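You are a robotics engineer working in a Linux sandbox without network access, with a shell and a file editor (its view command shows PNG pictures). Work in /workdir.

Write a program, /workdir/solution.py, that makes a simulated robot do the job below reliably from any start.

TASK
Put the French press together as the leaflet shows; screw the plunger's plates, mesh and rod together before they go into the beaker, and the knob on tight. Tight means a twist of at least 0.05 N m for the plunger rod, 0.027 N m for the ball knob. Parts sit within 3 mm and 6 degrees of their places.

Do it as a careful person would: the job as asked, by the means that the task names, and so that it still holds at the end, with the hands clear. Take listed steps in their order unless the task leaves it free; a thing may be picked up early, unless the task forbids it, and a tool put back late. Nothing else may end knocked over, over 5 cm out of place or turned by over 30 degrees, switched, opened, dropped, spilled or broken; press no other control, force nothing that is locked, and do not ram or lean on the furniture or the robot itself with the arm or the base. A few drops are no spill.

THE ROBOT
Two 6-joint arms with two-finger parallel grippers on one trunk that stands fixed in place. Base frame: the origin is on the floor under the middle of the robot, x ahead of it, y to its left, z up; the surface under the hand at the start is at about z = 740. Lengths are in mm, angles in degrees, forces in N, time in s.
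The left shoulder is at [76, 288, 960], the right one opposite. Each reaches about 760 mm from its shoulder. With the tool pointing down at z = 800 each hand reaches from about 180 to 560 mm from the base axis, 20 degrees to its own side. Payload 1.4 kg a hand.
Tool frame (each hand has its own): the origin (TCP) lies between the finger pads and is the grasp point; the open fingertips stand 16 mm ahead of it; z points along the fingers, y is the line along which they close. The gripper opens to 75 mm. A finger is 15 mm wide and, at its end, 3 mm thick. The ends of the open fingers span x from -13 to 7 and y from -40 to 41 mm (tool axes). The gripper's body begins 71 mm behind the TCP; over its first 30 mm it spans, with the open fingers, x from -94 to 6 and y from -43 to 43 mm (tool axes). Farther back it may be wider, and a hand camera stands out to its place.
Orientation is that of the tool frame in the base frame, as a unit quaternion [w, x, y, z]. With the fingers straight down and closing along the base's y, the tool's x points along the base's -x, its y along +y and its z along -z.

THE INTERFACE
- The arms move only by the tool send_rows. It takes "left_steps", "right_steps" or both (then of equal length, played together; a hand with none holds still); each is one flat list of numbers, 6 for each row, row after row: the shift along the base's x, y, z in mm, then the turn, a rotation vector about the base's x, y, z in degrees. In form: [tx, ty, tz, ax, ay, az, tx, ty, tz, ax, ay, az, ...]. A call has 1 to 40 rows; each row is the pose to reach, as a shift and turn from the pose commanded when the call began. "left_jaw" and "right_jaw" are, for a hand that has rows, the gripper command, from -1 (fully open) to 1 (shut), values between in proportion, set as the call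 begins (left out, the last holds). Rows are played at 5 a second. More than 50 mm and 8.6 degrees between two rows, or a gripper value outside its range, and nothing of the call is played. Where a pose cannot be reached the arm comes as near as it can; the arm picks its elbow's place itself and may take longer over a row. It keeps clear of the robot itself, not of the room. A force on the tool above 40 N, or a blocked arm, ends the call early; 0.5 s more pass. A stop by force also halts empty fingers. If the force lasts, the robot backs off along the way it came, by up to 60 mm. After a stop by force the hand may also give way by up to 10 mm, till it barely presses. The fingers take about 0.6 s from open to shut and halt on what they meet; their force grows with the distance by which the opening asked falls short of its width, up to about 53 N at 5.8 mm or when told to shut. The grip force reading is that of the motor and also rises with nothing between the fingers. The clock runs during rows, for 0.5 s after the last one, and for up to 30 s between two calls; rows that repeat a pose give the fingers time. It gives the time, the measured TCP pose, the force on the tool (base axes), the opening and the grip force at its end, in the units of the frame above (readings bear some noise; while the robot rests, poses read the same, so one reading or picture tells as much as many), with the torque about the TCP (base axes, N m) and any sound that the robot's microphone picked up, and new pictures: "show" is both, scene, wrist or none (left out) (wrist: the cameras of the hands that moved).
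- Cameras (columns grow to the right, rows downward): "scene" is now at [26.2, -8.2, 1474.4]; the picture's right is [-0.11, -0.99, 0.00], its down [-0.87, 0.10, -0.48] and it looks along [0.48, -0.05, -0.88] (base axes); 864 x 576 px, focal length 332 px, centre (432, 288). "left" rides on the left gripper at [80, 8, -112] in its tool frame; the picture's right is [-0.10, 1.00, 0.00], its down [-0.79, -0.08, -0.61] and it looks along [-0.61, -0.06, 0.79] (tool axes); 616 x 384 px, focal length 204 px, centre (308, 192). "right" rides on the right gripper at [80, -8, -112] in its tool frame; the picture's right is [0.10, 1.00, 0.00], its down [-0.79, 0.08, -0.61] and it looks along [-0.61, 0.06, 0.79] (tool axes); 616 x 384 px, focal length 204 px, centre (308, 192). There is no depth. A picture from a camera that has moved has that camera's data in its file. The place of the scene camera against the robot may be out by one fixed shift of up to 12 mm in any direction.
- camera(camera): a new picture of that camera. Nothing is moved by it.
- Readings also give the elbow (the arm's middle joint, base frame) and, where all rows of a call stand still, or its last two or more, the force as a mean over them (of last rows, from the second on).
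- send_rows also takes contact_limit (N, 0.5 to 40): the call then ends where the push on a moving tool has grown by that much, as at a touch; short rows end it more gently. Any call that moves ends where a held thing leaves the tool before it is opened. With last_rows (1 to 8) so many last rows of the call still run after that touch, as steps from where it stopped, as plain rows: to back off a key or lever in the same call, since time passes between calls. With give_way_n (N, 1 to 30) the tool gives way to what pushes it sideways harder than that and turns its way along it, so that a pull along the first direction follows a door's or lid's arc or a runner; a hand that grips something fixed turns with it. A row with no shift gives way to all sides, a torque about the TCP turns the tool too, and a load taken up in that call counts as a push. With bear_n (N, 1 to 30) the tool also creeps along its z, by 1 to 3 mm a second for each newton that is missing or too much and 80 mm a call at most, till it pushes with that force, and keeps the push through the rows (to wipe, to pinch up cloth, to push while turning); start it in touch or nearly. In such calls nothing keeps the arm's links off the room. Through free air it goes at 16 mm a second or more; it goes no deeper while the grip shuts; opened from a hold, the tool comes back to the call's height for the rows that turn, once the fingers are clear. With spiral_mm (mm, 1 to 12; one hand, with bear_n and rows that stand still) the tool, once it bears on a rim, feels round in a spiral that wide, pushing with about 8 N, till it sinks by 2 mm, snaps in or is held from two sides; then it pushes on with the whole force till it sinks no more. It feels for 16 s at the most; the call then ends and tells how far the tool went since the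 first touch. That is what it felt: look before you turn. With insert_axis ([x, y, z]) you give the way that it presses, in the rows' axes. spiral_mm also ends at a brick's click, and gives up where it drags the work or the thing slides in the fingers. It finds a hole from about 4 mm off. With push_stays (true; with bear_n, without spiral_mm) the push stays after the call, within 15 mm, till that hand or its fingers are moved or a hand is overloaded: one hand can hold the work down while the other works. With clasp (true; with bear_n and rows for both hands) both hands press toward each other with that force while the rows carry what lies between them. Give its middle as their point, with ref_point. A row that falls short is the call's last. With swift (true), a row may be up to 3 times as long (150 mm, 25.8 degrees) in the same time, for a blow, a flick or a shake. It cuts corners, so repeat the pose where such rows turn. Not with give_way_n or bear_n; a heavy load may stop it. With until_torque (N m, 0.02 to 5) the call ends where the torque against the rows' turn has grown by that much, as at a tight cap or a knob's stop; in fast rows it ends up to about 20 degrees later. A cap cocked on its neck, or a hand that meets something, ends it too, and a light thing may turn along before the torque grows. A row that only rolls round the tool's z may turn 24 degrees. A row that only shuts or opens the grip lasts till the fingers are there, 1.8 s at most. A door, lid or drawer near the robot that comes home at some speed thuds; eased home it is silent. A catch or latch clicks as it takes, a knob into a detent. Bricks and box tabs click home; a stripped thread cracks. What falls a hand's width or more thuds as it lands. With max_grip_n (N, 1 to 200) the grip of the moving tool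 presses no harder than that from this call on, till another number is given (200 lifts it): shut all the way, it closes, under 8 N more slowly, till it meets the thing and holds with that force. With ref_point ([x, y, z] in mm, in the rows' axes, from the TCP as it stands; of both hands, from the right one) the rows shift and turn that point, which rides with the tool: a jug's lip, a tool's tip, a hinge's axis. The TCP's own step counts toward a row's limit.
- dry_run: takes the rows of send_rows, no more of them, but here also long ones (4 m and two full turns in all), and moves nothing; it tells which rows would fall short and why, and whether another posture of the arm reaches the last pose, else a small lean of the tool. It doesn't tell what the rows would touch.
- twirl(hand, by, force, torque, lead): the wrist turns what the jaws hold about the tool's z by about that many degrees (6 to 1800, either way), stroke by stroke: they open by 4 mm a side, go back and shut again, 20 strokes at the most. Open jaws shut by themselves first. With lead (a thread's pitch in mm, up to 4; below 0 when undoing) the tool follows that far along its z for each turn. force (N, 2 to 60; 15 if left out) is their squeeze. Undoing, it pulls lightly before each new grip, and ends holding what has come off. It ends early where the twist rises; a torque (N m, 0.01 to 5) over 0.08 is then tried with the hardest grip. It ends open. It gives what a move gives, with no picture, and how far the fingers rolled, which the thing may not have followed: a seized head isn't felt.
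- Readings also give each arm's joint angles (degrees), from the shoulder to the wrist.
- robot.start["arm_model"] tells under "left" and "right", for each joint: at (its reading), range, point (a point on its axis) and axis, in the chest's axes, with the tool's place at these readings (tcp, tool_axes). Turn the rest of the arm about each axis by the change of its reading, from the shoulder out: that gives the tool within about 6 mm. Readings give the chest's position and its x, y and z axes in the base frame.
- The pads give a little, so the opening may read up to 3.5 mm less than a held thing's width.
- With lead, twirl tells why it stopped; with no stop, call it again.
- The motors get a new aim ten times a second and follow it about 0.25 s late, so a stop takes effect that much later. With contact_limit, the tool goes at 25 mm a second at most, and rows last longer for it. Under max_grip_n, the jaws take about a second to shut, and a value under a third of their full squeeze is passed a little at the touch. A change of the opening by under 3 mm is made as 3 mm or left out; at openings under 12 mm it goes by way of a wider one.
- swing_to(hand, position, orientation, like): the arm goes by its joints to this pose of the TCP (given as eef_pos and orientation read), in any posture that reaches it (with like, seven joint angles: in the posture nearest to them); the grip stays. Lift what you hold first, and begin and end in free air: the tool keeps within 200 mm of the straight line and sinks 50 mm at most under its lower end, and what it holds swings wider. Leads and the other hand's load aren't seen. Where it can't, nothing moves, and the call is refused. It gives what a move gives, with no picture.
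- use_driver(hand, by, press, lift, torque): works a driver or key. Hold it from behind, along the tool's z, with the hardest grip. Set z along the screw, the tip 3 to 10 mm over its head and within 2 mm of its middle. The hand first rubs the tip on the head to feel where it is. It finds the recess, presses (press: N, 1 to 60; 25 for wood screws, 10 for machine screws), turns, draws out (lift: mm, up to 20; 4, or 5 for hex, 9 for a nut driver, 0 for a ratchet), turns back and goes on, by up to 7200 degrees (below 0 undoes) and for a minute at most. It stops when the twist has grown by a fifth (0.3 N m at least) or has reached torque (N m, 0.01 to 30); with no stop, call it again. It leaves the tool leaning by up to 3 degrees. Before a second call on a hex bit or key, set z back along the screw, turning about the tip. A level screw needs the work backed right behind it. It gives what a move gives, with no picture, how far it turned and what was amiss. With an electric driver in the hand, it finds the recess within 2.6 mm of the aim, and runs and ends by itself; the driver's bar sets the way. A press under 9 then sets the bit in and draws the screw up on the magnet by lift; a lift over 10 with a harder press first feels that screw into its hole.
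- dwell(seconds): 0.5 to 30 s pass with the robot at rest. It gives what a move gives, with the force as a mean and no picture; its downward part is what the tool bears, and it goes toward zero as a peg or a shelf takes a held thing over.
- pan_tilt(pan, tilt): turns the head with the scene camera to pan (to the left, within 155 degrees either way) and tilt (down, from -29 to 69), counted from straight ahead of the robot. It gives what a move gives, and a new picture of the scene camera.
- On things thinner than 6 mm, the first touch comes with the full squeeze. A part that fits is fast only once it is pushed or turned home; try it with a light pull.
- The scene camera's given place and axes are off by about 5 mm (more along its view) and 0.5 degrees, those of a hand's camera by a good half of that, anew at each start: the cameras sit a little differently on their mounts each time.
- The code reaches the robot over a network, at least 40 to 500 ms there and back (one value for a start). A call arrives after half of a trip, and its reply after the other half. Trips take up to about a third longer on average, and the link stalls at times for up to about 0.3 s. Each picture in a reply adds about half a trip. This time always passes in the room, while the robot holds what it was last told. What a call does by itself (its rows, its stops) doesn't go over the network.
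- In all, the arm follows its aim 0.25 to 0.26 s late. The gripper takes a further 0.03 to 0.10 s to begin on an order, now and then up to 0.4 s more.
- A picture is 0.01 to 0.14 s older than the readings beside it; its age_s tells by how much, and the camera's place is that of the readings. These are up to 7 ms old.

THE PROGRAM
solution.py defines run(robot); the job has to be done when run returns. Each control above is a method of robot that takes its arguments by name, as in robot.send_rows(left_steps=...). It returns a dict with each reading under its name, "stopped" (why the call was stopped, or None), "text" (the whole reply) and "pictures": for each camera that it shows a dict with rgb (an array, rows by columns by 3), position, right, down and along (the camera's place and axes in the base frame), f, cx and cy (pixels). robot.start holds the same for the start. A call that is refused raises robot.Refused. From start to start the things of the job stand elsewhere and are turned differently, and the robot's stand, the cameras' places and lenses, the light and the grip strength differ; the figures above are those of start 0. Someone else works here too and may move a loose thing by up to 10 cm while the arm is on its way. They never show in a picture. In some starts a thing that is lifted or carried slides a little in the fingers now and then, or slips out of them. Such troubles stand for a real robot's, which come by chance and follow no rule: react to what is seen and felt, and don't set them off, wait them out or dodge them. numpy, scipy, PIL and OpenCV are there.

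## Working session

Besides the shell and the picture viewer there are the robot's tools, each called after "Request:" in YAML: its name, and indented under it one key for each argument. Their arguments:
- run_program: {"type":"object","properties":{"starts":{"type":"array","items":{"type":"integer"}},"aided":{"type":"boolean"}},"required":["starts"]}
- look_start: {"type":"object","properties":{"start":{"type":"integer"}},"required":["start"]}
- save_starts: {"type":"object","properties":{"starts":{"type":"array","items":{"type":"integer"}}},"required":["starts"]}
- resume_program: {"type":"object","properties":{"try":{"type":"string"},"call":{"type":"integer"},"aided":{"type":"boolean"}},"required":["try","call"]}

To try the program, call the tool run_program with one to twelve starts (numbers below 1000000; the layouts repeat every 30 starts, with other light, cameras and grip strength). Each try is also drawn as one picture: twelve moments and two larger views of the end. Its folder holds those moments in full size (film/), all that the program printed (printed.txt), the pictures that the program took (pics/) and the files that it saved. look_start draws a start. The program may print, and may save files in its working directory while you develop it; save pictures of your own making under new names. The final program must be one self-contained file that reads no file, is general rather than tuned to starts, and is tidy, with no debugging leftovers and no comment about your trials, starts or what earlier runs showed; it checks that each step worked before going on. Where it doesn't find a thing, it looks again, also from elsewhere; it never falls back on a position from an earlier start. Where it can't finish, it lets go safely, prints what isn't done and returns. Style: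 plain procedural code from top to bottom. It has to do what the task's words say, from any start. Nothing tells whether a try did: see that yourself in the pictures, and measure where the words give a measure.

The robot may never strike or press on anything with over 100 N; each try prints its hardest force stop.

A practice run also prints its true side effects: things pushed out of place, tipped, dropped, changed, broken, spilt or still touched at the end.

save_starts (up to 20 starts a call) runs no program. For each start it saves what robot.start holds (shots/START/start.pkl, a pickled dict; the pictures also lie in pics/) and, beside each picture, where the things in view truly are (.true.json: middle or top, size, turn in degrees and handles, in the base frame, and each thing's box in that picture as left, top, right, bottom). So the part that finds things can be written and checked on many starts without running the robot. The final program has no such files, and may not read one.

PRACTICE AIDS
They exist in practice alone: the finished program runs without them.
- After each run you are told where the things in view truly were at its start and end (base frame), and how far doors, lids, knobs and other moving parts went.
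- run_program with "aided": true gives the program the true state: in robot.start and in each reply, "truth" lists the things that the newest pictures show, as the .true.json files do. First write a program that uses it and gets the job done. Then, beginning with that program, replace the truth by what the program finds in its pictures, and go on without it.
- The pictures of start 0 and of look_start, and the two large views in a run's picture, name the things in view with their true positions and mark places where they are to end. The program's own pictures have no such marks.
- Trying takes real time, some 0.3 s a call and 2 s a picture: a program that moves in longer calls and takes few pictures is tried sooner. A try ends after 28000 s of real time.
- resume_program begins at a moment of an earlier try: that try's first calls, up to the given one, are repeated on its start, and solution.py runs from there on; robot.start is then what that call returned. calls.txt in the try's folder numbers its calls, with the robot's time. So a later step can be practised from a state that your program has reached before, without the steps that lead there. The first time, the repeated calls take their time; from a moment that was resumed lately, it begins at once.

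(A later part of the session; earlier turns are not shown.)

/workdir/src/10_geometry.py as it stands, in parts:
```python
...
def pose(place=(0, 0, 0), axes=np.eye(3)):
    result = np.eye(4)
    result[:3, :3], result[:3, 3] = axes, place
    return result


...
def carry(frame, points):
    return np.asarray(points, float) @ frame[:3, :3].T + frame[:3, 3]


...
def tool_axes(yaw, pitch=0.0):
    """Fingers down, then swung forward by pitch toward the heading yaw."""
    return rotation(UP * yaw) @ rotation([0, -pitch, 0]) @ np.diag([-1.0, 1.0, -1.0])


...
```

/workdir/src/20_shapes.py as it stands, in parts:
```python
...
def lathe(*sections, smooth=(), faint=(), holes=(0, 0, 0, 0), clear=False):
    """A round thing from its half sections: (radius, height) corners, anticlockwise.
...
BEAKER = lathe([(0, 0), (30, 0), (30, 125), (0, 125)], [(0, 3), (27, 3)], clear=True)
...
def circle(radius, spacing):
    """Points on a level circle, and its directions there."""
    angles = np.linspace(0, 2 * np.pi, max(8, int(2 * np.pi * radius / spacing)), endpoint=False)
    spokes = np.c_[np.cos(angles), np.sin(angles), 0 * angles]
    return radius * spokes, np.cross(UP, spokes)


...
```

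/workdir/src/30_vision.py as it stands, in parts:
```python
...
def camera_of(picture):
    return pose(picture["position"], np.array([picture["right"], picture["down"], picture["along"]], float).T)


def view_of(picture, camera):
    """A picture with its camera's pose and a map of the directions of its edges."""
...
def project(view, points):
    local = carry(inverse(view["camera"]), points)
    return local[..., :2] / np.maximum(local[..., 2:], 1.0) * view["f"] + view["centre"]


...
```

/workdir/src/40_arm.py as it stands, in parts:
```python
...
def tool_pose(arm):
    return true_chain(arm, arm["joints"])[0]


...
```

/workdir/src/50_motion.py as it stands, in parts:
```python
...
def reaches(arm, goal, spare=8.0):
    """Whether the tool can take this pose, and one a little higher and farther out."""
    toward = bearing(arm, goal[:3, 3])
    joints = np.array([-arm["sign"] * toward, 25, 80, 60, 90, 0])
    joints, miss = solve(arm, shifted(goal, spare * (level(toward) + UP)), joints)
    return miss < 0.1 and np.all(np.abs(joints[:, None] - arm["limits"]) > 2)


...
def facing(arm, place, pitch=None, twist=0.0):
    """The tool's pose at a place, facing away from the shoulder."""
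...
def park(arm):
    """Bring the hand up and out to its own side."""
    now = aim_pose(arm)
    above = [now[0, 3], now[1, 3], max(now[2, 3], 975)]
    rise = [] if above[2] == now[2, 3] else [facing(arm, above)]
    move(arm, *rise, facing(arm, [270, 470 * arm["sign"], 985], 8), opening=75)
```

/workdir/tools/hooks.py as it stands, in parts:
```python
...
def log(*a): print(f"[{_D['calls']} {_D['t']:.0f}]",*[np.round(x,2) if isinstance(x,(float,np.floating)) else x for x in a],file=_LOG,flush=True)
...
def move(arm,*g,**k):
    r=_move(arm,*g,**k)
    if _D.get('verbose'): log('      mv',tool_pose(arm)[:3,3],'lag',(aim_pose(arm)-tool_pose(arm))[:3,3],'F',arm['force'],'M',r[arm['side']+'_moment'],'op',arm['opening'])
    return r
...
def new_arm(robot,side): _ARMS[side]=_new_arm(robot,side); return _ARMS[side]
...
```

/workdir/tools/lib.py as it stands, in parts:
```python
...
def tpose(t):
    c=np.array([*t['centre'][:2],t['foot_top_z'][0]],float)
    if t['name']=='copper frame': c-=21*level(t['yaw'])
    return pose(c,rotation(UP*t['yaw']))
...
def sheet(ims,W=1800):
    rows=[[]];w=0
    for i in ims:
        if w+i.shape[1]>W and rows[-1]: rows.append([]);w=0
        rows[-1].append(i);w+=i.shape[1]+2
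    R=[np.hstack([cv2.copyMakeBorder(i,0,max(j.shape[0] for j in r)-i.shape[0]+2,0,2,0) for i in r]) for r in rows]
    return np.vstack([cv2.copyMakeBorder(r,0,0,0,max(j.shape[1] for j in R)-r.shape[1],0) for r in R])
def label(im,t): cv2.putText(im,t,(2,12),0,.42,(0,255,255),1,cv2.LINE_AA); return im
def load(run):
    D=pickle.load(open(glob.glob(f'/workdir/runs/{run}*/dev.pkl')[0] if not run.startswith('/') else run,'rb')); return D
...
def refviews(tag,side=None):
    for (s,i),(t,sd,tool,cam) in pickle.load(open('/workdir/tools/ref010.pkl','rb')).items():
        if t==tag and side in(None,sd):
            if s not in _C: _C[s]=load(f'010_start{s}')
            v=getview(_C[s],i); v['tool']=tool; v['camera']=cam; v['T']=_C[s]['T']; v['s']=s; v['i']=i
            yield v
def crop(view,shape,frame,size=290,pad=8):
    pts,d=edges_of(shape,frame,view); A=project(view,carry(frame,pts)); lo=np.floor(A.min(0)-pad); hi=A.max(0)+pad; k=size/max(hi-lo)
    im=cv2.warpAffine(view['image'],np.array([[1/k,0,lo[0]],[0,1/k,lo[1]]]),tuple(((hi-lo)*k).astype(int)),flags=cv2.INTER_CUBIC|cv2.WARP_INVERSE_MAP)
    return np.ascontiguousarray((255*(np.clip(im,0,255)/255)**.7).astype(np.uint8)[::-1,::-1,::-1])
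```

```bash
cd /workdir && cat src/70_skills.py exp/e2.py tools/hooks.py; cat tools/lib.py; cat tools/state.py; cat tools/build.py; cat tools/L; cat tools/show.py
```

```text
# ---------------------------------------------------------------- taking, aiming and setting down

STANDING = [20, 20, 1.0, 0.05, 0.05, 5]
IN_HAND = [2, 2, 1.0, 0.5, 0.5, 2]


def new_part(name, shape, grip, depth, width, squeeze):
    """A part is gripped at this height over its foot, depth beyond the TCP, where it is this wide."""
    return dict(name=name, shape=shape, grip=grip, depth=depth, width=width, squeeze=squeeze, pose=None, in_hand=None)


def spot(part, height):
    return carry(part["pose"], UP * height)


def bodies(parts):
    return [(part["shape"], part["pose"]) for part in parts]


def see_standing(view, part, reach, others=()):
    """Renew a standing part's pose from a view. Tells how well it matched."""
    part["pose"], match, count = locate(view, part["shape"], part["pose"], reach, STANDING, bodies(others))
    return match


def see_held(view, part, others=()):
    """Renew a held part's pose from a view. Tells how well it matched."""
    part["pose"], match, count = fit(view, part["shape"], view["tool"] @ part["in_hand"], IN_HAND, bodies(others), (4, 3, 2, 1.5, 1.5))
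    part["in_hand"] = inverse(view["tool"]) @ part["pose"]
    return match


def grip_pose(part, axes):
    return pose(spot(part, part["grip"]) - axes @ [-2, 0, part["depth"]], axes)


def steer(arm, point, target, near=0.6, tries=4, **options):
    """Nudge till this point of the tool is at target by the readings. Gives what is left."""
    for _ in range(tries):
        miss = target - carry(tool_pose(arm), point)
        if length(miss * [1, 1, 0.5]) < near:
            break
        move(arm, shifted(aim_pose(arm), miss * (0.9 if length(miss) > 4 else 0.7)), **options)
    return target - carry(tool_pose(arm), point)


def take(arm, part, axes):
    """Look at a part from close by, grip it and see how it lies in the hand."""
    view = move(arm, shifted(grip_pose(part, axes), UP * 60), opening=75, look=True, rest=2)["view"]
    see_standing(view, part, 14)
    view = move(arm, shifted(grip_pose(part, axes), UP * 18), look=True, rest=2)["view"]
    see_standing(view, part, 4)
    goal = grip_pose(part, axes)
    move(arm, shifted(aim_pose(arm), goal[:3, 3] - tool_pose(arm)[:3, 3]), step=10)
    steer(arm, np.zeros(3), goal[:3, 3], 1.0)
    see_standing(look_now(arm), part, 3)
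    part["in_hand"] = inverse(tool_pose(arm)) @ part["pose"]
    view = send(arm, [arm["aim"]] * 3, opening=0, max_grip_n=part["squeeze"], look=True)["view"]
    see_held(view, part)


def align(arm, load, tip, base, mouth, gap, others=(), near=0.9):
    """Bring the point of the load at height tip to gap above the point of base at height mouth."""
    for _ in range(5):
        view = look_now(arm)
        see_held(view, load, [base, *others])
        see_standing(view, base, 4, [load, *others])
        target = spot(base, mouth) + UP * gap
        if length((target - spot(load, tip)) * [1, 1, 0.4]) < near:
            return True
        steer(arm, carry(load["in_hand"], UP * tip), target, near * 0.8)
    return False


def lower(arm, point, target, step=3.0):
    """Take this point of the tool straight down to target. Tells how far above it something stopped it."""
    pressed = 0.0
    while True:
        miss = target - carry(tool_pose(arm), point)
        if miss[2] > -0.7 or pressed > 5.5:
            return -miss[2]
        drop = min(step, -miss[2] + 0.3)
        move(arm, shifted(aim_pose(arm), [0.8 * miss[0], 0.8 * miss[1], -drop]))
        pressed = max(0.0, pressed + drop - (target - carry(tool_pose(arm), point) - miss)[2] - 0.2)
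def run(robot):
    left,right=new_arm(robot,'left'),new_arm(robot,'right')
    park(left); park(right)
    v=scene_view(robot)
    trays=[find_tray(v,b) for b in (0,1)]; arm=left
    trays,views=calibrate(arm,trays); tray=trays[1]; log('cal',tray[:3,3],heading(tray[:2,0]),arm['offsets'],arm['mount'][:3,3],len(views))
    off=np.r_[(tray[:3,3]-_D['T']['blue tray']['centre'])[:2],0]
    plate=new_part('bottom plate',PLATE,5,10,50,20); mesh=new_part('mesh disc',MESH,1,9,52,30)
    spring=new_part('spring plate',SPRING,3,10,52,30); rod=new_part('plunger rod',ROD,125,0,6,200)
    for p in (plate,mesh,spring,rod): p['pose']=shifted(tplace(p['name']),off)
    move(arm,facing(arm,spot(plate,210)))
    for part,seat,base,mouth in ((mesh,10,plate,30),(spring,12,mesh,20)):
        yaw=bearing(arm,spot(plate,0)); pitch=least_pitch(arm,[spot(part,80)],yaw=yaw); axes=tool_axes(yaw,pitch); log('pitch',pitch)
        take(arm,part,axes); log('opening',arm['opening'],_D['last']['left_grasp_force'])
        view=move(arm,shifted(aim_pose(arm),UP*45),step=12,look=True)['view']; see_held(view,part)
        goal=shifted(aim_pose(arm),spot(base,mouth+20)+35*level(yaw)-spot(part,0))
        view=move(arm,goal,look=True)['view']; see_held(view,part); see_standing(view,base,12,[part])
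        move(arm,shifted(aim_pose(arm),spot(base,mouth+7)-spot(part,0)),step=10)
        log('align',align(arm,part,0,base,mouth,4))
        _D['verbose']=1
        log('lower',lower(arm,part['in_hand'][:3,3],spot(base,mouth-12)))
        _D['verbose']=0
        view=look_now(arm); see_held(view,part,[base])
        send(arm,[arm['aim']]*2,opening=66)
        view=move(arm,shifted(aim_pose(arm),UP*50),step=12,look=True)['view']
        part['pose']=shifted(base['pose'],UP*(mouth-30+seat)); see_standing(view,part,3)
    axes=tool_axes(bearing(arm,spot(plate,0)),0)
    move(arm,facing(arm,spot(plate,200)))
    take(arm,rod,axes); log('opening',arm['opening'],_D['last']['left_grasp_force'])
    view=move(arm,shifted(aim_pose(arm),UP*50),step=12,look=True)['view']; see_held(view,rod)
    goal=turned(aim_pose(arm),righting(rod['pose'][:3,2]),spot(rod,0))
    view=move(arm,shifted(goal,spot(spring,18+15)-spot(rod,0)),look=True)['view']; see_held(view,rod); see_standing(view,spring,6,[rod])
    log('align',align(arm,rod,0,spring,18,4))
    _D['verbose']=1
    log('lower',lower(arm,rod['in_hand'][:3,3],spot(spring,8),2))
    view=look_now(arm); see_held(view,rod); see_standing(view,spring,3,[rod])
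    log('AIM',arm['aim'])
    _D['verbose']=0
    axis=spot(spring,0); b=bearing(arm,axis); h=tool_pose(arm)[2,3]
    def at(tw,z): 
        A=tool_axes(b+tw); return pose(np.r_[axis[:2],z]-A@[-2,0,0],A)
    def tr(): return [(n[:5],_D['T'][n]['centre'],_D['T'][n]['foot_top_z'],_D['T'][n]['yaw'],_D['T'][n]['tilt']) for n in ('plunger rod','bottom plate')]
    tw=0
    for k in range(7):
        r=move(arm,at(tw,h-3),at(-100,h-3) if tw<=0 else at(0,h-3),at(-100,h-3),look=True); log('turned',tool_pose(arm)[:3,3],r['left_contact_force'],r['left_moment'],tr())
        move(arm,at(-100,h),opening=40,rest=2)
        view=move(arm,at(0,h),look=True)['view']; see_standing(view,spring,6); axis=spot(spring,0)
        tw=100; move(arm,at(tw,h)); send(arm,[arm['aim']]*2,opening=0,max_grip_n=200)

# ================= DEV HOOKS =================
import pickle as _pk, time as _time, traceback as _tb
np.set_printoptions(precision=2,suppress=True,linewidth=220)
_LOG=open('log.txt','w'); _D=dict(T={},views=[],calls=0,t=0,last={})
def log(*a): print(f"[{_D['calls']} {_D['t']:.0f}]",*[np.round(x,2) if isinstance(x,(float,np.floating)) else x for x in a],file=_LOG,flush=True)
class _Wrap:
    def __init__(s,r): s._r=r; s.start=r.start; s.Refused=r.Refused; s._t(r.start)
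    def _t(s,r):
        for t in r.get('truth') or []: _D['T'][t['name']]=t
        if 't' in r: _D['t']=r['t']; _D['last']=r
    def __getattr__(s,n):
        def f(**k):
            r=getattr(s._r,n)(**k); _D['calls']+=1; s._t(r)
            ex=[l for l in r['text'].split('\n') if not l.startswith(('t:','left_','right_','chest','head pan','taken'))and 'joints allow' not in l]
            if ex or r.get('stopped'): log('   >>',n,r.get('stopped'),ex)
            return r
        return f
def truth(n):
    t=_D['T'].get(n)
    return t and (t['centre'],t.get('tilt'),t.get('foot_top_z'),t.get('yaw'))
_hand_view=hand_view
def hand_view(arm,picture):
    v=_hand_view(arm,picture); v['id']=len(_D['views'])
    _D['views'].append(dict(picture=picture,side=arm['side'],camera=v['camera'],tool=v['tool'],opening=v['opening'],joints=v['joints'],call=_D['calls'],T=dict(_D['T']),fits=[],open=np.packbits(v['open']),fingers={k:np.packbits(m) for k,m in v['fingers'].items()}))
    return v
_run=run
def run(robot):
    try: _run(_Wrap(robot))
    except Exception: log(_tb.format_exc()); print(_tb.format_exc()[-600:])
    finally:
        _D.pop('last'); _pk.dump(_D,open('dev.pkl','wb'))
def _seen(fn,held):
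    def f(view,part,*a,**k):
        before=part['pose'][:3,3].copy(); m=fn(view,part,*a,**k)
        if 'id' in view: _D['views'][view['id']]['fits'].append((part['name'],part['pose'].copy()))
        log('  v%s'%view.get('id'),'held' if held else 'stand',part['name'],part['pose'][:3,3],'m',m,*(('inhand',part['in_hand'][:3,3],'ax',part['in_hand'][:3,2]*57.3,'lean',lean(part['pose'][:3,2])) if held else ()),'|',truth(part['name']))
        return m
    return f
see_standing=_seen(see_standing,False); see_held=_seen(see_held,True)
def tplace(n):
    t=_D['T'][n]; c=np.array([*t['centre'][:2],t['foot_top_z'][0]],float)
    if n=='copper frame': c-=21*level(t['yaw'])
    return pose(c)
_move=move
def move(arm,*g,**k):
    r=_move(arm,*g,**k)
    if _D.get('verbose'): log('      mv',tool_pose(arm)[:3,3],'lag',(aim_pose(arm)-tool_pose(arm))[:3,3],'F',arm['force'],'M',r[arm['side']+'_moment'],'op',arm['opening'])
    return r
import copy as _cp, base64 as _b64, zlib as _zl
_ARMS={}; _PARTS={}; _D['snap']={}
_new_arm,_new_part,_send=new_arm,new_part,send
def new_arm(robot,side): _ARMS[side]=_new_arm(robot,side); return _ARMS[side]
def new_part(name,*a,**k): _PARTS[name]=_new_part(name,*a,**k); return _PARTS[name]
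def _snap(): _D['snap'][_D['calls']]=_zl.compress(_pk.dumps(({s:{k:v for k,v in a.items() if k!='robot'} for s,a in _ARMS.items()},{n:{k:v for k,v in p.items() if k!='shape'} for n,p in _PARTS.items()},_D['T'])))
_ga=_Wrap.__getattr__
def _ga2(s,n):
    f=_ga(s,n)
    def g(**k): _snap(); return f(**k)
    return g
_Wrap.__getattr__=_ga2
def restore(robot):
    arms,parts,T=_pk.loads(_zl.decompress(_b64.b64decode(STATE))); _D['T']={**T,**_D['T']}
    SH={'copper frame':FRAME,'glass beaker':BEAKER,'bottom plate':PLATE,'mesh disc':MESH,'spring plate':SPRING,'plunger rod':ROD,'strainer collar':COLLAR,'copper lid':LID,'ball knob':KNOB}
    for a in arms.values(): a['robot']=robot
    for n,p in parts.items(): p['shape']=globals().get('SHAPES',SH).get(n) or SH.get(n)
    _ARMS.update(arms); _PARTS.update(parts); return arms,parts
import glob,pickle,sys,os
for _f in sorted(glob.glob('/workdir/src/*.py')): exec(compile(open(_f).read(),_f,'exec'))
np.set_printoptions(precision=2,suppress=True,linewidth=200)
SH={'copper frame':FRAME,'glass beaker':BEAKER,'bottom plate':PLATE,'mesh disc':MESH,'spring plate':SPRING,'plunger rod':ROD,'strainer collar':COLLAR,'copper lid':LID,'ball knob':KNOB,'blue tray':TRAY,'teal tray':TRAY}
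def tpose(t):
    c=np.array([*t['centre'][:2],t['foot_top_z'][0]],float)
    if t['name']=='copper frame': c-=21*level(t['yaw'])
    return pose(c,rotation(UP*t['yaw']))
def overlay(view,items,k=5,pad=10,size=None):
    "items: (shape,frame,others)"
    P=[]
    for it in items:
        pts,d=edges_of(it[0],it[1],view,it[2] if len(it)>2 else ())
        pl,px,n,seen=edge_lines(view,it[1],pts,d); P.append(px[seen])
    A=np.vstack(P)
    if len(A)==0: return np.zeros((20,20,3),np.uint8)
    lo=np.floor(A.min(0)-pad); hi=A.max(0)+pad
    if size: k=size/max(hi-lo)
    M=np.array([[1/k,0,lo[0]],[0,1/k,lo[1]]])
    im=cv2.warpAffine(view['image'],M,tuple(((hi-lo)*k).astype(int)),flags=cv2.INTER_CUBIC|cv2.WARP_INVERSE_MAP)
    im=np.ascontiguousarray((255*(np.clip(im,0,255)/255)**.7).astype(np.uint8)[...,::-1])
    for px,c in zip(P,[(0,255,0),(0,0,255),(255,0,255),(0,255,255)]*3):
        for p in (px-lo)*k: cv2.circle(im,(int(p[0]*4),int(p[1]*4)),4,c,-1,cv2.LINE_AA,2)
    return np.ascontiguousarray(im[::-1,::-1])
def sheet(ims,W=1800):
    rows=[[]];w=0
    for i in ims:
        if w+i.shape[1]>W and rows[-1]: rows.append([]);w=0
        rows[-1].append(i);w+=i.shape[1]+2
    R=[np.hstack([cv2.copyMakeBorder(i,0,max(j.shape[0] for j in r)-i.shape[0]+2,0,2,0) for i in r]) for r in rows]
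    return np.vstack([cv2.copyMakeBorder(r,0,0,0,max(j.shape[1] for j in R)-r.shape[1],0) for r in R])
def label(im,t): cv2.putText(im,t,(2,12),0,.42,(0,255,255),1,cv2.LINE_AA); return im
def load(run):
    D=pickle.load(open(glob.glob(f'/workdir/runs/{run}*/dev.pkl')[0] if not run.startswith('/') else run,'rb')); return D
def getview(D,i):
    e=D['views'][i]; v=view_of(e['picture'],e['camera']); un=lambda m:np.unpackbits(m).reshape(384,616)>0
    v.update(tool=e['tool'],joints=e['joints'],opening=e['opening'],open=un(e['open']),fingers={k:un(m) for k,m in e['fingers'].items()},T=e['T'])
    return v
_C={}
def refviews(tag,side=None):
    for (s,i),(t,sd,tool,cam) in pickle.load(open('/workdir/tools/ref010.pkl','rb')).items():
        if t==tag and side in(None,sd):
            if s not in _C: _C[s]=load(f'010_start{s}')
            v=getview(_C[s],i); v['tool']=tool; v['camera']=cam; v['T']=_C[s]['T']; v['s']=s; v['i']=i
            yield v
def crop(view,shape,frame,size=290,pad=8):
    pts,d=edges_of(shape,frame,view); A=project(view,carry(frame,pts)); lo=np.floor(A.min(0)-pad); hi=A.max(0)+pad; k=size/max(hi-lo)
    im=cv2.warpAffine(view['image'],np.array([[1/k,0,lo[0]],[0,1/k,lo[1]]]),tuple(((hi-lo)*k).astype(int)),flags=cv2.INTER_CUBIC|cv2.WARP_INVERSE_MAP)
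    return np.ascontiguousarray((255*(np.clip(im,0,255)/255)**.7).astype(np.uint8)[::-1,::-1,::-1])
import pickle,glob,sys,base64
D=pickle.load(open(glob.glob(f'/workdir/runs/{sys.argv[1]}*/dev.pkl')[0],'rb'))
open('/workdir/exp/state.py','w').write('STATE=%r\n'%base64.b64encode(D['snap'][int(sys.argv[2])]))
import glob,sys
s=''.join(open(f).read() for f in sorted(glob.glob('/workdir/src/*.py')))
for f in sys.argv[1:]: s+='\n'+open(f).read()
open('/workdir/solution.py','w').write(s.rstrip('\n')+'\n')
compile(s,'solution.py','exec')
#!/bin/bash
# tools/L run [from] [to] : compact log
sed -n "${2:-1},${3:-9999}p" /workdir/runs/$1*/log.txt | sed 's/\.0\b//g; s/  */ /g; s/\[ /[/g; s/ \]/]/g; s/, /,/g' | cut -c1-${W:-220}
exec(open('/workdir/tools/lib.py').read())
D=load(sys.argv[1]); size=int(sys.argv[2]); ims=[]
for a in sys.argv[3:]:
    raw=a.endswith('r'); i=int(a.rstrip('r')); v=getview(D,i); fits=dict(D['views'][i]['fits'])
    if raw or not fits:
        im=np.ascontiguousarray(np.asarray(D['views'][i]['picture']['rgb'])[::-1,::-1,::-1]); im=cv2.resize(im,None,fx=size/400,fy=size/400,interpolation=cv2.INTER_CUBIC)
    else:
        it=[(SH[n],p) for n,p in fits.items()]
        im=overlay(v,[(s,p,[o for o in it if o[1] is not p]) for s,p in it],size=size,pad=14)
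    ims.append(label(im,a))
cv2.imwrite('/workdir/view/a.png',sheet(ims))
```

```bash
cd /workdir && ls runs runs/014* runs/013*; cat exp/e3.py exp/e4.py; cat shots/0/pics/*scene*.true.json | head -c 3500; ls shots/0/pics
```

```text
runs:
002_start1
004_start26
005_start26
006_start23
006_start25
006_start26
007_start26
008_start11
008_start25
008_start5
009_start25
010_start11
010_start12
010_start18
010_start22
010_start25
010_start9
011_start25
012_start25
013_start25
014_start25

runs/013_start25:
calls.txt
dev.pkl
film
film.png
log.txt
pics
printed.txt
solution.py

runs/014_start25:
calls.txt
dev.pkl
film
film.png
log.txt
pics
printed.txt
solution.py
def run(robot):
    left,right=new_arm(robot,'left'),new_arm(robot,'right')
    park(left); park(right)
    v=scene_view(robot); _D['scene']=dict(picture=robot.camera(camera='scene')['pictures']['scene'],T=dict(_D['T']))
    _D['start']={k:v for k,v in robot.start.items()}
    _D['tags']={}; _D['mount']={}
    for arm,blue in ((right,False),(left,True)):
        tray=find_tray(v,blue); n0=len(_D['views'])
        tray,views=calibrate(arm,tray,blue); _D['mount'][arm['side']]=arm['mount']
        for w in views: _D['tags'][w['id']]='cal'
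        def go(tag,place,twist=0,pitch=None):
            try: w=move(arm,facing(arm,place,pitch,twist),rest=2,look=True)['view']; _D['tags'][w['id']]=tag
            except Trouble as e: log(e)
        b=level(bearing(arm,tray[:3,3]))
        go('far',tray[:3,3]+25*b+UP*215)
        go('near',tray[:3,3]-140*b+UP*215); go('low',tray[:3,3]-140*b+UP*125)
        go('near',tray[:3,3]-140*b+UP*215)
        for n,h in ((('mesh disc',70),('spring plate',70),('bottom plate',70)) if blue else (('strainer collar',85),('ball knob',80),('copper lid',80))):
            p=tplace(n)[:3,3]; move(arm,facing(arm,[p[0],p[1],950]))
            if n=='copper lid': h=150
            go(n,p+UP*h); move(arm,facing(arm,[p[0],p[1],950]))
        go('spot',[340,-50,960]); go('spot2',[340,-50,960],40*arm['sign'])
        p=tplace('copper frame')[:3,3]; go('frame',p+UP*210-60*level(bearing(arm,p)))
        park(arm)
def run(robot):
    arms,P=restore(robot); arm=arms['left']; spring=P['spring plate']; rod=P['plunger rod']
    take_reading(arm,robot.start); arm['aim']=arm['joints']
    spring['pose'][:2,3]=tool_pose(arm)[:2,3]; b=bearing(arm,spot(spring,0))
    def at(tw,z,x=-2): 
        A=tool_axes(b+tw); return pose(np.r_[axis[:2],z]-A@[x,0,0],A)
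    def tr(): return [(n[:5],_D['T'][n]['centre'],_D['T'][n]['yaw'],_D['T'][n]['tilt']) for n in ('plunger rod','spring plate')]
    axis=spot(spring,0); move(arm,at(-100,890),at(0,890),opening=60)
    for h,x in ((915,-2),(890,-2),(890,-6)):
        view=move(arm,at(0,h+5),look=True,opening=50)['view']; see_standing(view,spring,10); axis=spot(spring,0)
        g=at(0,h,x); steer(arm,np.zeros(3),g[:3,3])
        r=send(arm,[arm['aim']]*2,opening=0,max_grip_n=200); p0=tool_pose(arm)[:3,3]; log('grip',h,x,r['left_grasp_force'],arm['opening'])
        for k in range(9):
            e=p0-tool_pose(arm)[:3,3]
            r=move(arm,shifted(aim_pose(arm),[e[0],e[1],-7]),step=2,rest=3); log('  ',(tool_pose(arm)[:3,3]-p0),r.get('left_mean force'),r['left_moment'],r['left_grasp_force'])
            if r['stopped'] or e[2]>5: break
        move(arm,pose(tool_pose(arm)[:3,3],g[:3,:3]),step=6); send(arm,[arm['aim']]*2,opening=50,look=True); log(tr())
{"time_s": 0.0, "things": [{"name": "copper frame", "centre": [453.0, -30.0, 789.0], "size": [116.0, 74.0, 98.0], "yaw": 11.0, "tilt": 0, "foot_top_z": [740.0, 838.0], "handles": [[500.0, -20.0, 796.0]], "box": [408, 245, 439, 301]}, {"name": "glass beaker", "centre": [469.0, -290.0, 806.0], "size": [60.0, 60.0, 125.0], "yaw": -84.0, "tilt": 0, "foot_top_z": [744.0, 869.0], "box": [509, 249, 531, 274]}, {"name": "bottom plate", "centre": [330.0, 288.0, 759.0], "size": [50.0, 50.0, 30.0], "yaw": -91.0, "tilt": 0, "foot_top_z": [744.0, 774.0], "box": [278, 329, 300, 350]}, {"name": "mesh disc", "centre": [420.0, 286.0, 757.0], "size": [52.0, 49.0, 2.0], "yaw": -91.0, "tilt": 0, "foot_top_z": [756.0, 758.0], "box": [296, 293, 303, 307]}, {"name": "spring plate", "centre": [418.0, 196.0, 759.0], "size": [52.0, 52.0, 6.0], "yaw": -91.0, "tilt":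 0, "foot_top_z": [756.0, 762.0], "box": [318, 289, 340, 308]}, {"name": "strainer collar", "centre": [459.0, -194.0, 756.0], "size": [60.0, 60.0, 25.0], "yaw": -84.0, "tilt": 0, "foot_top_z": [744.0, 769.0], "box": [474, 259, 498, 280]}, {"name": "copper lid", "centre": [374.0, -300.0, 757.0], "size": [60.0, 57.0, 27.0], "yaw": -84.0, "tilt": 0, "foot_top_z": [744.0, 771.0], "box": [522, 283, 548, 307]}, {"name": "plunger rod", "centre": [328.0, 199.0, 821.0], "size": [14.0, 14.0, 155.0], "yaw": -91.0, "tilt": 0, "foot_top_z": [744.0, 899.0], "box": [306, 306, 331, 337]}, {"name": "ball knob", "centre": [363.0, -205.0, 757.0], "size": [28.0, 28.0, 26.0], "yaw": -84.0, "tilt": 0, "foot_top_z": [744.0, 770.0], "box": [492, 297, 503, 309]}, {"name": "teal tray", "centre": [416.0, -247.0, 747.0], "size": [200.0, 200.0, 14.0], "yaw": -84.0, "tilt": 0, "foot_top_z": [740.0, 754.0], "box": [461, 249, 561, 328]}, {"name": "blue tray", "centre": [374.0, 242.0, 752.0], "size": [200.0, 200.0, 24.0], "yaw": -91.0, "tilt": 0, "foot_top_z": [740.0, 764.0], "box": [260, 279, 353, 364]}]}000_left.json
000_left.png
000_left.true.json
000_right.json
000_right.png
000_right.true.json
000_scene.json
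000_scene.png
000_scene.true.json
```

View /workdir/start0/pics/000_scene.png

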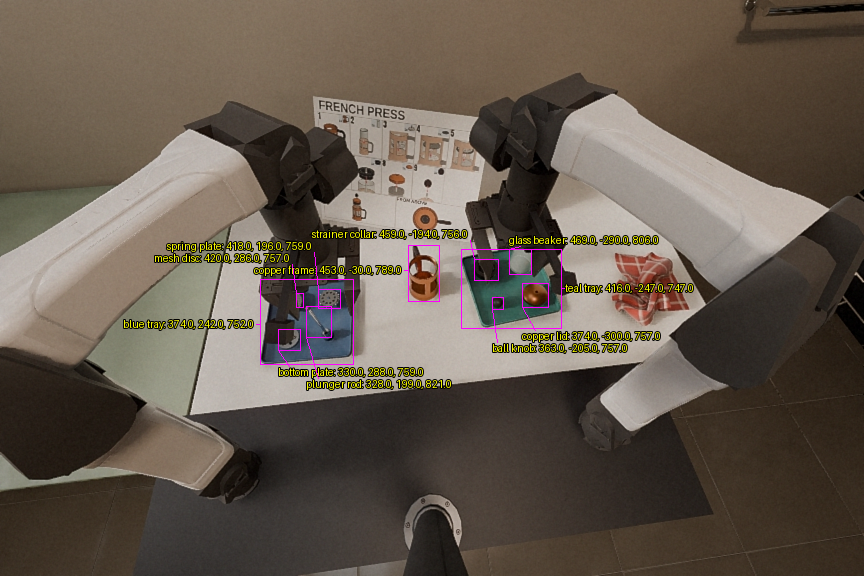

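```bash
cd /workdir && ls runs/012_start25/film; python3 -c "
import cv2,glob
fs=sorted(glob.glob('runs/012_start25/film/*.png'))
print([cv2.imread(f).shape for f in fs])
"
```

```text
00_0s.png
01_14s.png
02_33s.png
03_51s.png
04_70s.png
05_88s.png
06_112s.png
07_133s.png
08_165s.png
09_196s.png
10_235s.png
11_274s.png
[(400, 640, 3), (400, 640, 3), (400, 640, 3), (400, 640, 3), (400, 640, 3), (400, 640, 3), (400, 640, 3), (400, 640, 3), (400, 640, 3), (400, 640, 3), (400, 640, 3), (400, 640, 3)]
```

View /workdir/runs/012_start25/film.png

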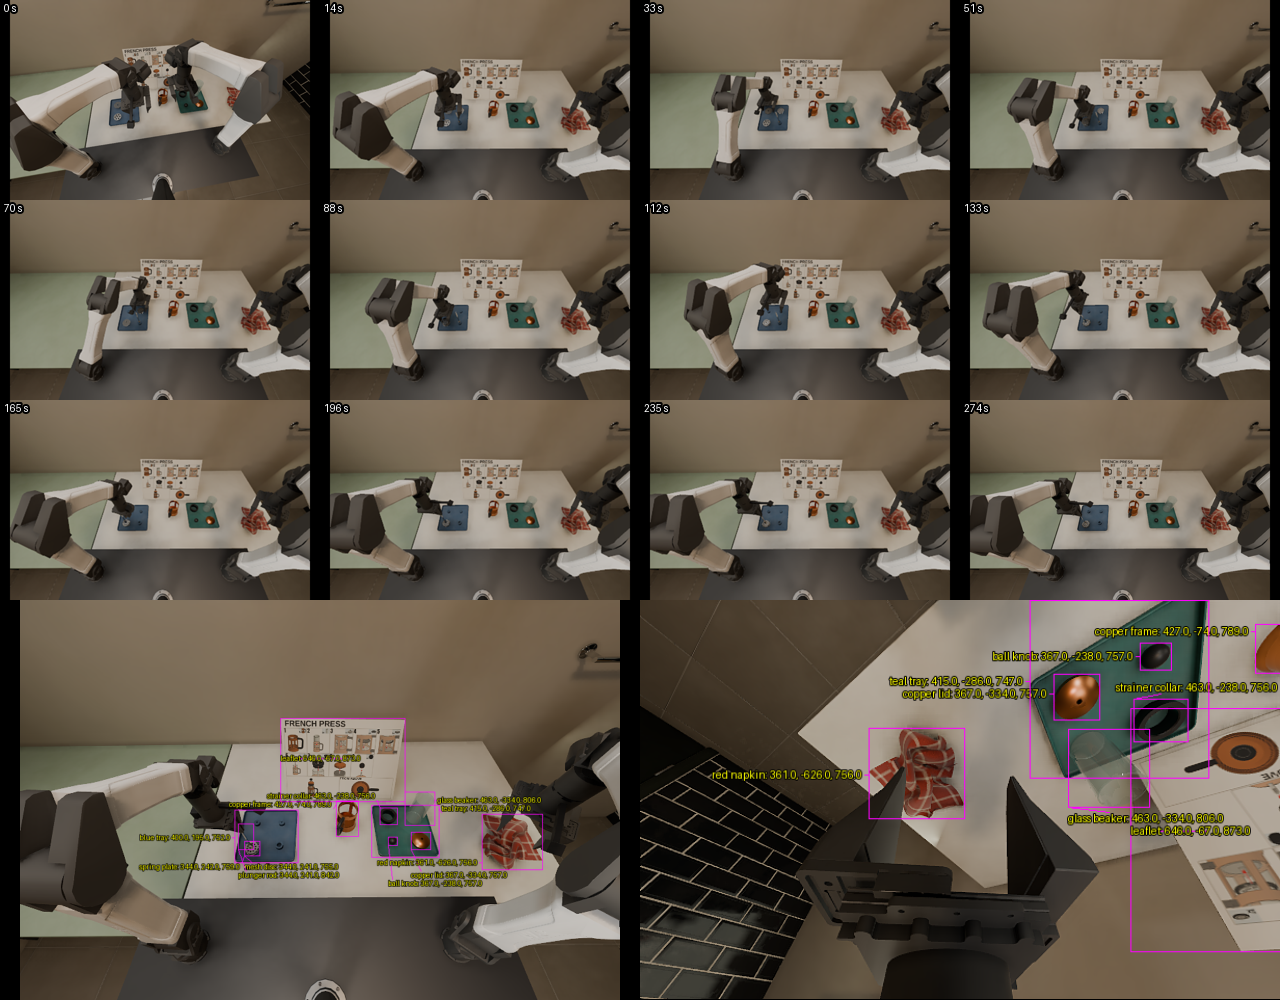

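```bash
cd /workdir && cat tools/side.py | head -30; ls runs/00[2-8]*/pics | grep scene | head -30; python3 - <<'E'
import cv2,numpy as np
a=cv2.imread('runs/012_start25/film/09_196s.png')[40:170,70:220]
b=cv2.imread('runs/012_start25/film/02_33s.png')[40:170,70:220]
c=cv2.imread('runs/012_start25/film/06_112s.png')[40:170,70:220]
im=np.hstack([cv2.resize((255*(x/255)**.55).astype(np.uint8),None,fx=4,fy=4,interpolation=cv2.INTER_CUBIC) for x in (a,b,c)])
cv2.imwrite('view/a.png',im)
E
```

```text
# rectify pictures onto the vertical plane through a part's axis, with a mm grid
import pickle,cv2,numpy as np,sys
out,T=pickle.load(open('/tmp/posed.pkl','rb'))
def side(p,c,z0,z1,w,k):
    d=np.array(c[:2])-p['position'][:2]; d/=np.linalg.norm(d); e=np.array([d[1],-d[0],0])
    u,v=np.meshgrid(np.arange(-w,w,1/k),np.arange(z1,z0,-1/k))
    W=np.array([c[0],c[1],0])+u[...,None]*e+v[...,None]*[0,0,1]
    X=(W-p['position'])@np.array([p['right'],p['down'],p['along']]).T
    m=(X[...,:2]/X[...,2:]*p['f']+[p['cx']-.5,p['cy']-.5]).astype(np.float32)
    im=cv2.remap(np.ascontiguousarray(p['rgb'][...,::-1]),m,None,cv2.INTER_CUBIC)
    im=(255*(im/255.)**0.7).astype(np.uint8)
    for z in range(int(np.ceil(z0/5)*5),int(z1),5):
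        y=int((z1-z)*k); cv2.line(im,(0,y),(14 if z%10==0 else 7,y),(0,255,255)); cv2.circle(im,(int(w*k),y),1,(0,255,255),-1)
        if z%10==0: cv2.putText(im,str(z),(15,y+4),0,.4,(0,255,255))
    for x in range(-int(w//5)*5,int(w),5):
        cv2.line(im,(int((x+w)*k),0),(int((x+w)*k),14 if x%10==0 else 7),(0,255,255))
    return im
def cen(n):
    t=T[n];c=np.array(t['centre'])
    if n=='copper frame': a=np.radians(t['yaw']); c=c-21*np.array([np.cos(a),np.sin(a),0])
    return c
def hs(ims):
    H=max(i.shape[0] for i in ims); return np.hstack([cv2.copyMakeBorder(i,0,H-i.shape[0],0,2,0) for i in ims])
def vs(ims):
    H=max(i.shape[1] for i in ims); return np.vstack([cv2.copyMakeBorder(i,0,2,0,H-i.shape[1],0) for i in ims])
if __name__=='__main__':
    a=hs([side(out[3],cen('bottom plate'),735,790,32,7),side(out[4],cen('mesh disc'),735,790,32,7),side(out[4],cen('spring plate'),735,790,32,7),side(out[3],cen('plunger rod'),735,790,20,7)])
    b=hs([side(out[11],cen('ball knob'),735,790,20,7),side(out[12],cen('strainer collar'),730,785,35,7),side(out[15],cen('copper lid'),730,785,35,7),side(out[1],cen('plunger rod'),865,920,15,7),side(out[8],cen('plunger rod'),865,920,15,7)])
    cv2.imwrite('view/a.png',vs([a,b]))
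000_scene.json
000_scene.png
000_scene.json
000_scene.png
003_scene.json
003_scene.png
000_scene.json
000_scene.png
003_scene.json
003_scene.png
000_scene.json
000_scene.png
003_scene.json
003_scene.png
000_scene.json
000_scene.png
004_scene.json
004_scene.png
000_scene.json
000_scene.png
003_scene.json
003_scene.png
000_scene.json
000_scene.png
003_scene.json
003_scene.png
000_scene.json
000_scene.png
003_scene.json
003_scene.png
```

View /workdir/view/a.png

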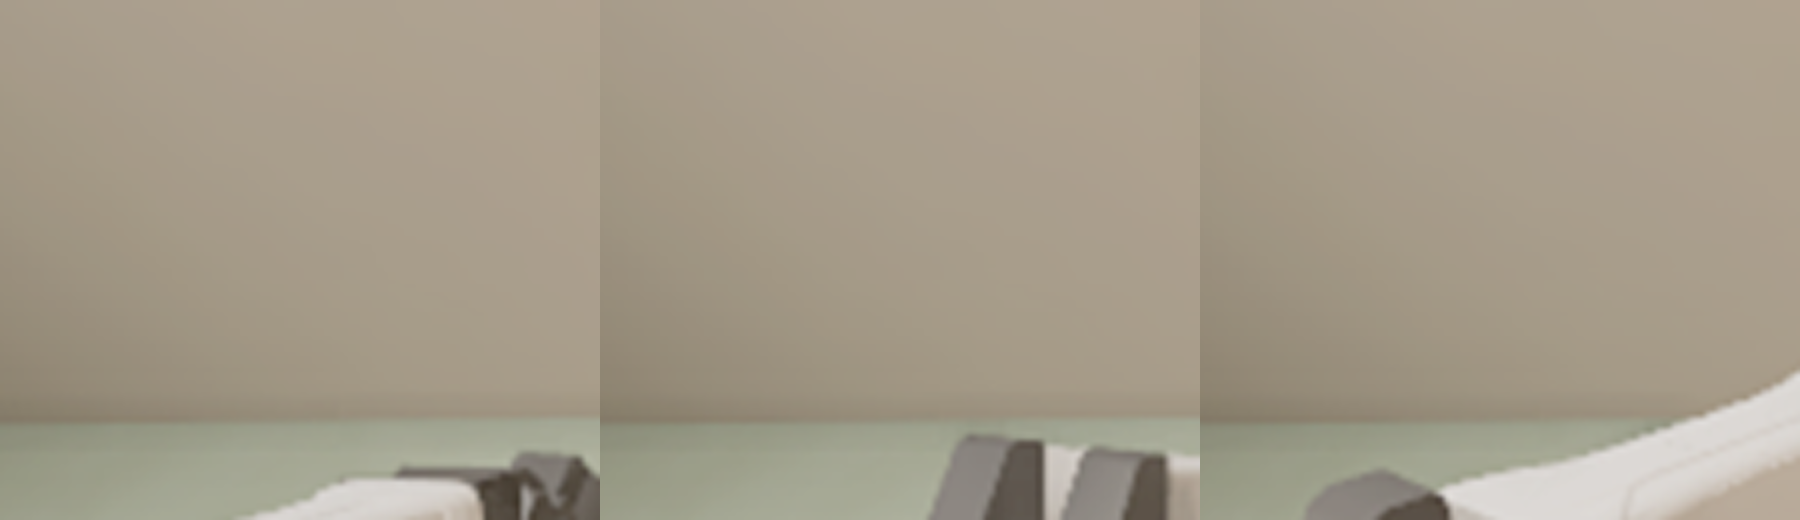

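```bash
cd /workdir && cat > exp/e5.py <<'E'
def run(robot):
    left,right=new_arm(robot,'left'),new_arm(robot,'right')
    park(left)
    _D['hp']=[]
    for place,yaw,pitch in (([300,-60,1060],90,55),([300,-60,1060],60,0),([330,-100,1080],0,50)):
        move(right,pose(place,tool_axes(yaw,pitch)))
        r=robot.pan_tilt(pan=-15,tilt=50)
        _D['hp'].append((r['pictures']['scene'],tool_pose(right)))
    move(right,pose([330,-110,1000],tool_axes(0,0)))
    move(left,facing(left,[250,300,1080],30))
    move(left,pose([290,90,1090],tool_axes(-90,45)))
    _D['hp'].append((robot.camera(camera='left')['pictures']['left'],tool_pose(right)))
E
python3 tools/build.py exp/e5.py tools/hooks.py
```

```text
(no output)
```

Request:
run_program:
  starts: [25]
  aided: true

```text
start 25: the program ran to its end; ended at 10 s after 4 calls; force stops 0; side effects: none; picture: runs/015_start25/film.png
truly, at the start (base frame, mm): copper frame middle [427.0, -74.0, 789.0], turned 151.0 degrees; glass beaker middle [463.0, -334.0, 806.0], turned -90.0 degrees; bottom plate middle [355.0, 240.0, 759.0], turned -90.0 degrees; mesh disc middle [445.0, 240.0, 757.0], turned -90.0 degrees; spring plate middle [445.0, 150.0, 759.0], turned -90.0 degrees; strainer collar middle [463.0, -238.0, 756.0], turned -90.0 degrees; copper lid middle [367.0, -334.0, 757.0], turned -90.0 degrees; plunger rod middle [355.0, 150.0, 821.0], turned -90.0 degrees; ball knob middle [367.0, -238.0, 757.0], turned -90.0 degrees; teal tray middle [415.0, -286.0, 747.0], turned -90.0 degrees; blue tray middle [400.0, 195.0, 752.0], turned -90.0 degrees; leaflet middle [646.0, -67.0, 873.0], turned -92.0 degrees
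truly, at the end (base frame, mm): copper frame middle [427.0, -74.0, 789.0], turned 151.0 degrees; glass beaker middle [463.0, -334.0, 806.0], turned -90.0 degrees; bottom plate middle [355.0, 240.0, 759.0], turned -90.0 degrees; mesh disc middle [445.0, 240.0, 757.0], turned -90.0 degrees; spring plate middle [445.0, 150.0, 759.0], turned -90.0 degrees; strainer collar middle [463.0, -238.0, 756.0], turned -90.0 degrees; copper lid middle [367.0, -334.0, 757.0], turned -90.0 degrees; plunger rod middle [355.0, 150.0, 821.0], turned -90.0 degrees; ball knob middle [367.0, -238.0, 757.0], turned -90.0 degrees; teal tray middle [415.0, -286.0, 747.0], turned -90.0 degrees; blue tray middle [400.0, 195.0, 752.0], turned -90.0 degrees; leaflet middle [646.0, -67.0, 873.0], turned -92.0 degrees
{side + "_steps": np.round(rows, 3).ravel().tolist()}, **options,
                                   show="wrist" if look and last else "none")
  File "solution.py", line 794, in g
    def g(**k): _snap(); return f(**k)
                                ~^^^^^
  File "solution.py", line 749, in f
    r=getattr(s._r,n)(**k); _D['calls']+=1; s._t(r)
           ~~~~~~~~~~~~^^
Refused: row 9 steps farther than a row can; nothing moved
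```

```bash
cd /workdir && cat > exp/e5.py <<'E'
def run(robot):
    left,right=new_arm(robot,'left'),new_arm(robot,'right')
    park(left)
    _D['hp']=[]
    for place,yaw,pitch in (([300,-20,1060],50,50),([330,-100,1040],45,30),([330,-100,1000],-45,0)):
        g=pose(place,tool_axes(yaw,pitch)); log(reaches(right,g))
        move(right,g,step=20)
        r=robot.pan_tilt(pan=-15,tilt=50)
        _D['hp'].append((r['pictures']['scene'],tool_pose(right)))
    move(right,pose([330,-110,980],tool_axes(0,0)),step=20)
    move(left,facing(left,[300,300,1050],30),step=20)
    move(left,pose([330,30,1080],tool_axes(-55,45)),step=20)
    _D['hp'].append((robot.camera(camera='left')['pictures']['left'],tool_pose(right)))
E
python3 tools/build.py exp/e5.py tools/hooks.py
```

```text
(no output)
```

Request:
run_program:
  starts: [25]
  aided: true

```text
start 25: the program ran to its end; ended at 27 s after 11 calls; force stops 0; side effects: none; picture: runs/016_start25/film.png
truly, at the start (base frame, mm): copper frame middle [427.0, -74.0, 789.0], turned 151.0 degrees; glass beaker middle [463.0, -334.0, 806.0], turned -90.0 degrees; bottom plate middle [355.0, 240.0, 759.0], turned -90.0 degrees; mesh disc middle [445.0, 240.0, 757.0], turned -90.0 degrees; spring plate middle [445.0, 150.0, 759.0], turned -90.0 degrees; strainer collar middle [463.0, -238.0, 756.0], turned -90.0 degrees; copper lid middle [367.0, -334.0, 757.0], turned -90.0 degrees; plunger rod middle [355.0, 150.0, 821.0], turned -90.0 degrees; ball knob middle [367.0, -238.0, 757.0], turned -90.0 degrees; teal tray middle [415.0, -286.0, 747.0], turned -90.0 degrees; blue tray middle [400.0, 195.0, 752.0], turned -90.0 degrees; leaflet middle [646.0, -67.0, 873.0], turned -92.0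 degrees
truly, at the end (base frame, mm): copper frame middle [427.0, -74.0, 789.0], turned 151.0 degrees; glass beaker middle [463.0, -334.0, 806.0], turned -90.0 degrees; bottom plate middle [355.0, 240.0, 759.0], turned -90.0 degrees; mesh disc middle [445.0, 240.0, 757.0], turned -90.0 degrees; spring plate middle [445.0, 150.0, 759.0], turned -90.0 degrees; strainer collar middle [463.0, -238.0, 756.0], turned -90.0 degrees; copper lid middle [367.0, -334.0, 757.0], turned -90.0 degrees; plunger rod middle [355.0, 150.0, 821.0], turned -90.0 degrees; ball knob middle [367.0, -238.0, 757.0], turned -90.0 degrees; teal tray middle [415.0, -286.0, 747.0], turned -90.0 degrees; leaflet middle [646.0, -67.0, 873.0], turned -92.0 degrees; blue tray middle [400.0, 195.0, 752.0], turned -90.0 degrees
```

```bash
cd /workdir && cat > /tmp/a.py <<'E'
exec(open('/workdir/tools/lib.py').read())
D=load('016'); ims=[]
for p,tool in D['hp']:
    v=view_of(p,camera_of(p))
    g=np.array([[x,0,z] for x in range(-100,121,20) for z in range(-200,21,20)],float)
    px=project(v,carry(tool,g)); lo=px.min(0)-25; hi=px.max(0)+25; k=620/max(hi-lo)
    im=cv2.warpAffine(v['image'],np.array([[1/k,0,lo[0]],[0,1/k,lo[1]]]),tuple(((hi-lo)*k).astype(int)),flags=cv2.INTER_CUBIC|cv2.WARP_INVERSE_MAP)
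    im=np.ascontiguousarray((255*(np.clip(im,0,255)/255)**.5).astype(np.uint8)[...,::-1])
    for q,gg in zip((px-lo)*k,g): cv2.circle(im,tuple(q.astype(int)),2,(0,0,255) if gg[0]==0 or gg[2] in(0,-100) else (0,255,255),-1)
    ims.append(im)
cv2.imwrite('view/a.png',sheet(ims,1400))
E
python3 /tmp/a.py; tools/L 016
```

```text
[1 3] True
[3 8] True
[5 12] True
```

View /workdir/view/a.png

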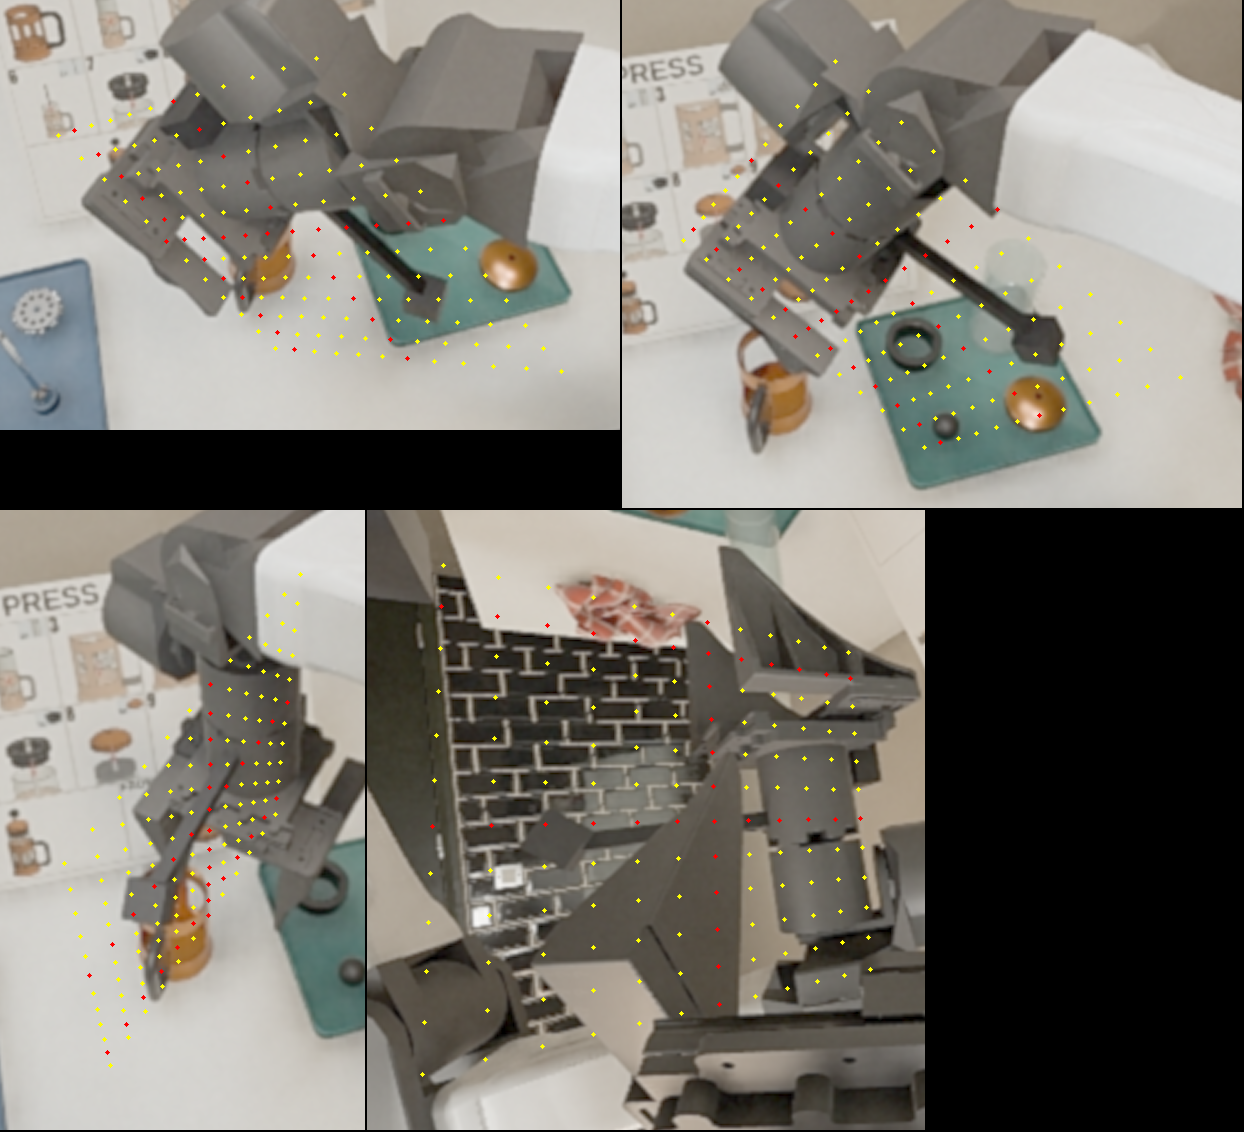

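```bash
cd /workdir
cat > /tmp/a.py <<'E'
exec(open('/workdir/tools/lib.py').read())
ims=[]
BIG=lathe([(0,0),(70,0),(70,98),(0,98)])
for v in refviews('frame'):
    t=v['T']['copper frame']; ims.append(label(crop(v,BIG,tpose(t),290,2),f"{v['s']} yaw {t['yaw']}"))
for v in refviews('far','right'):
    t=v['T']['glass beaker']; ims.append(label(crop(v,BEAKER,tpose(t),290,12),f"{v['s']}"))
cv2.imwrite('view/a.png',sheet(ims,1800))
E
python3 /tmp/a.py
```

```text
(no output)
```

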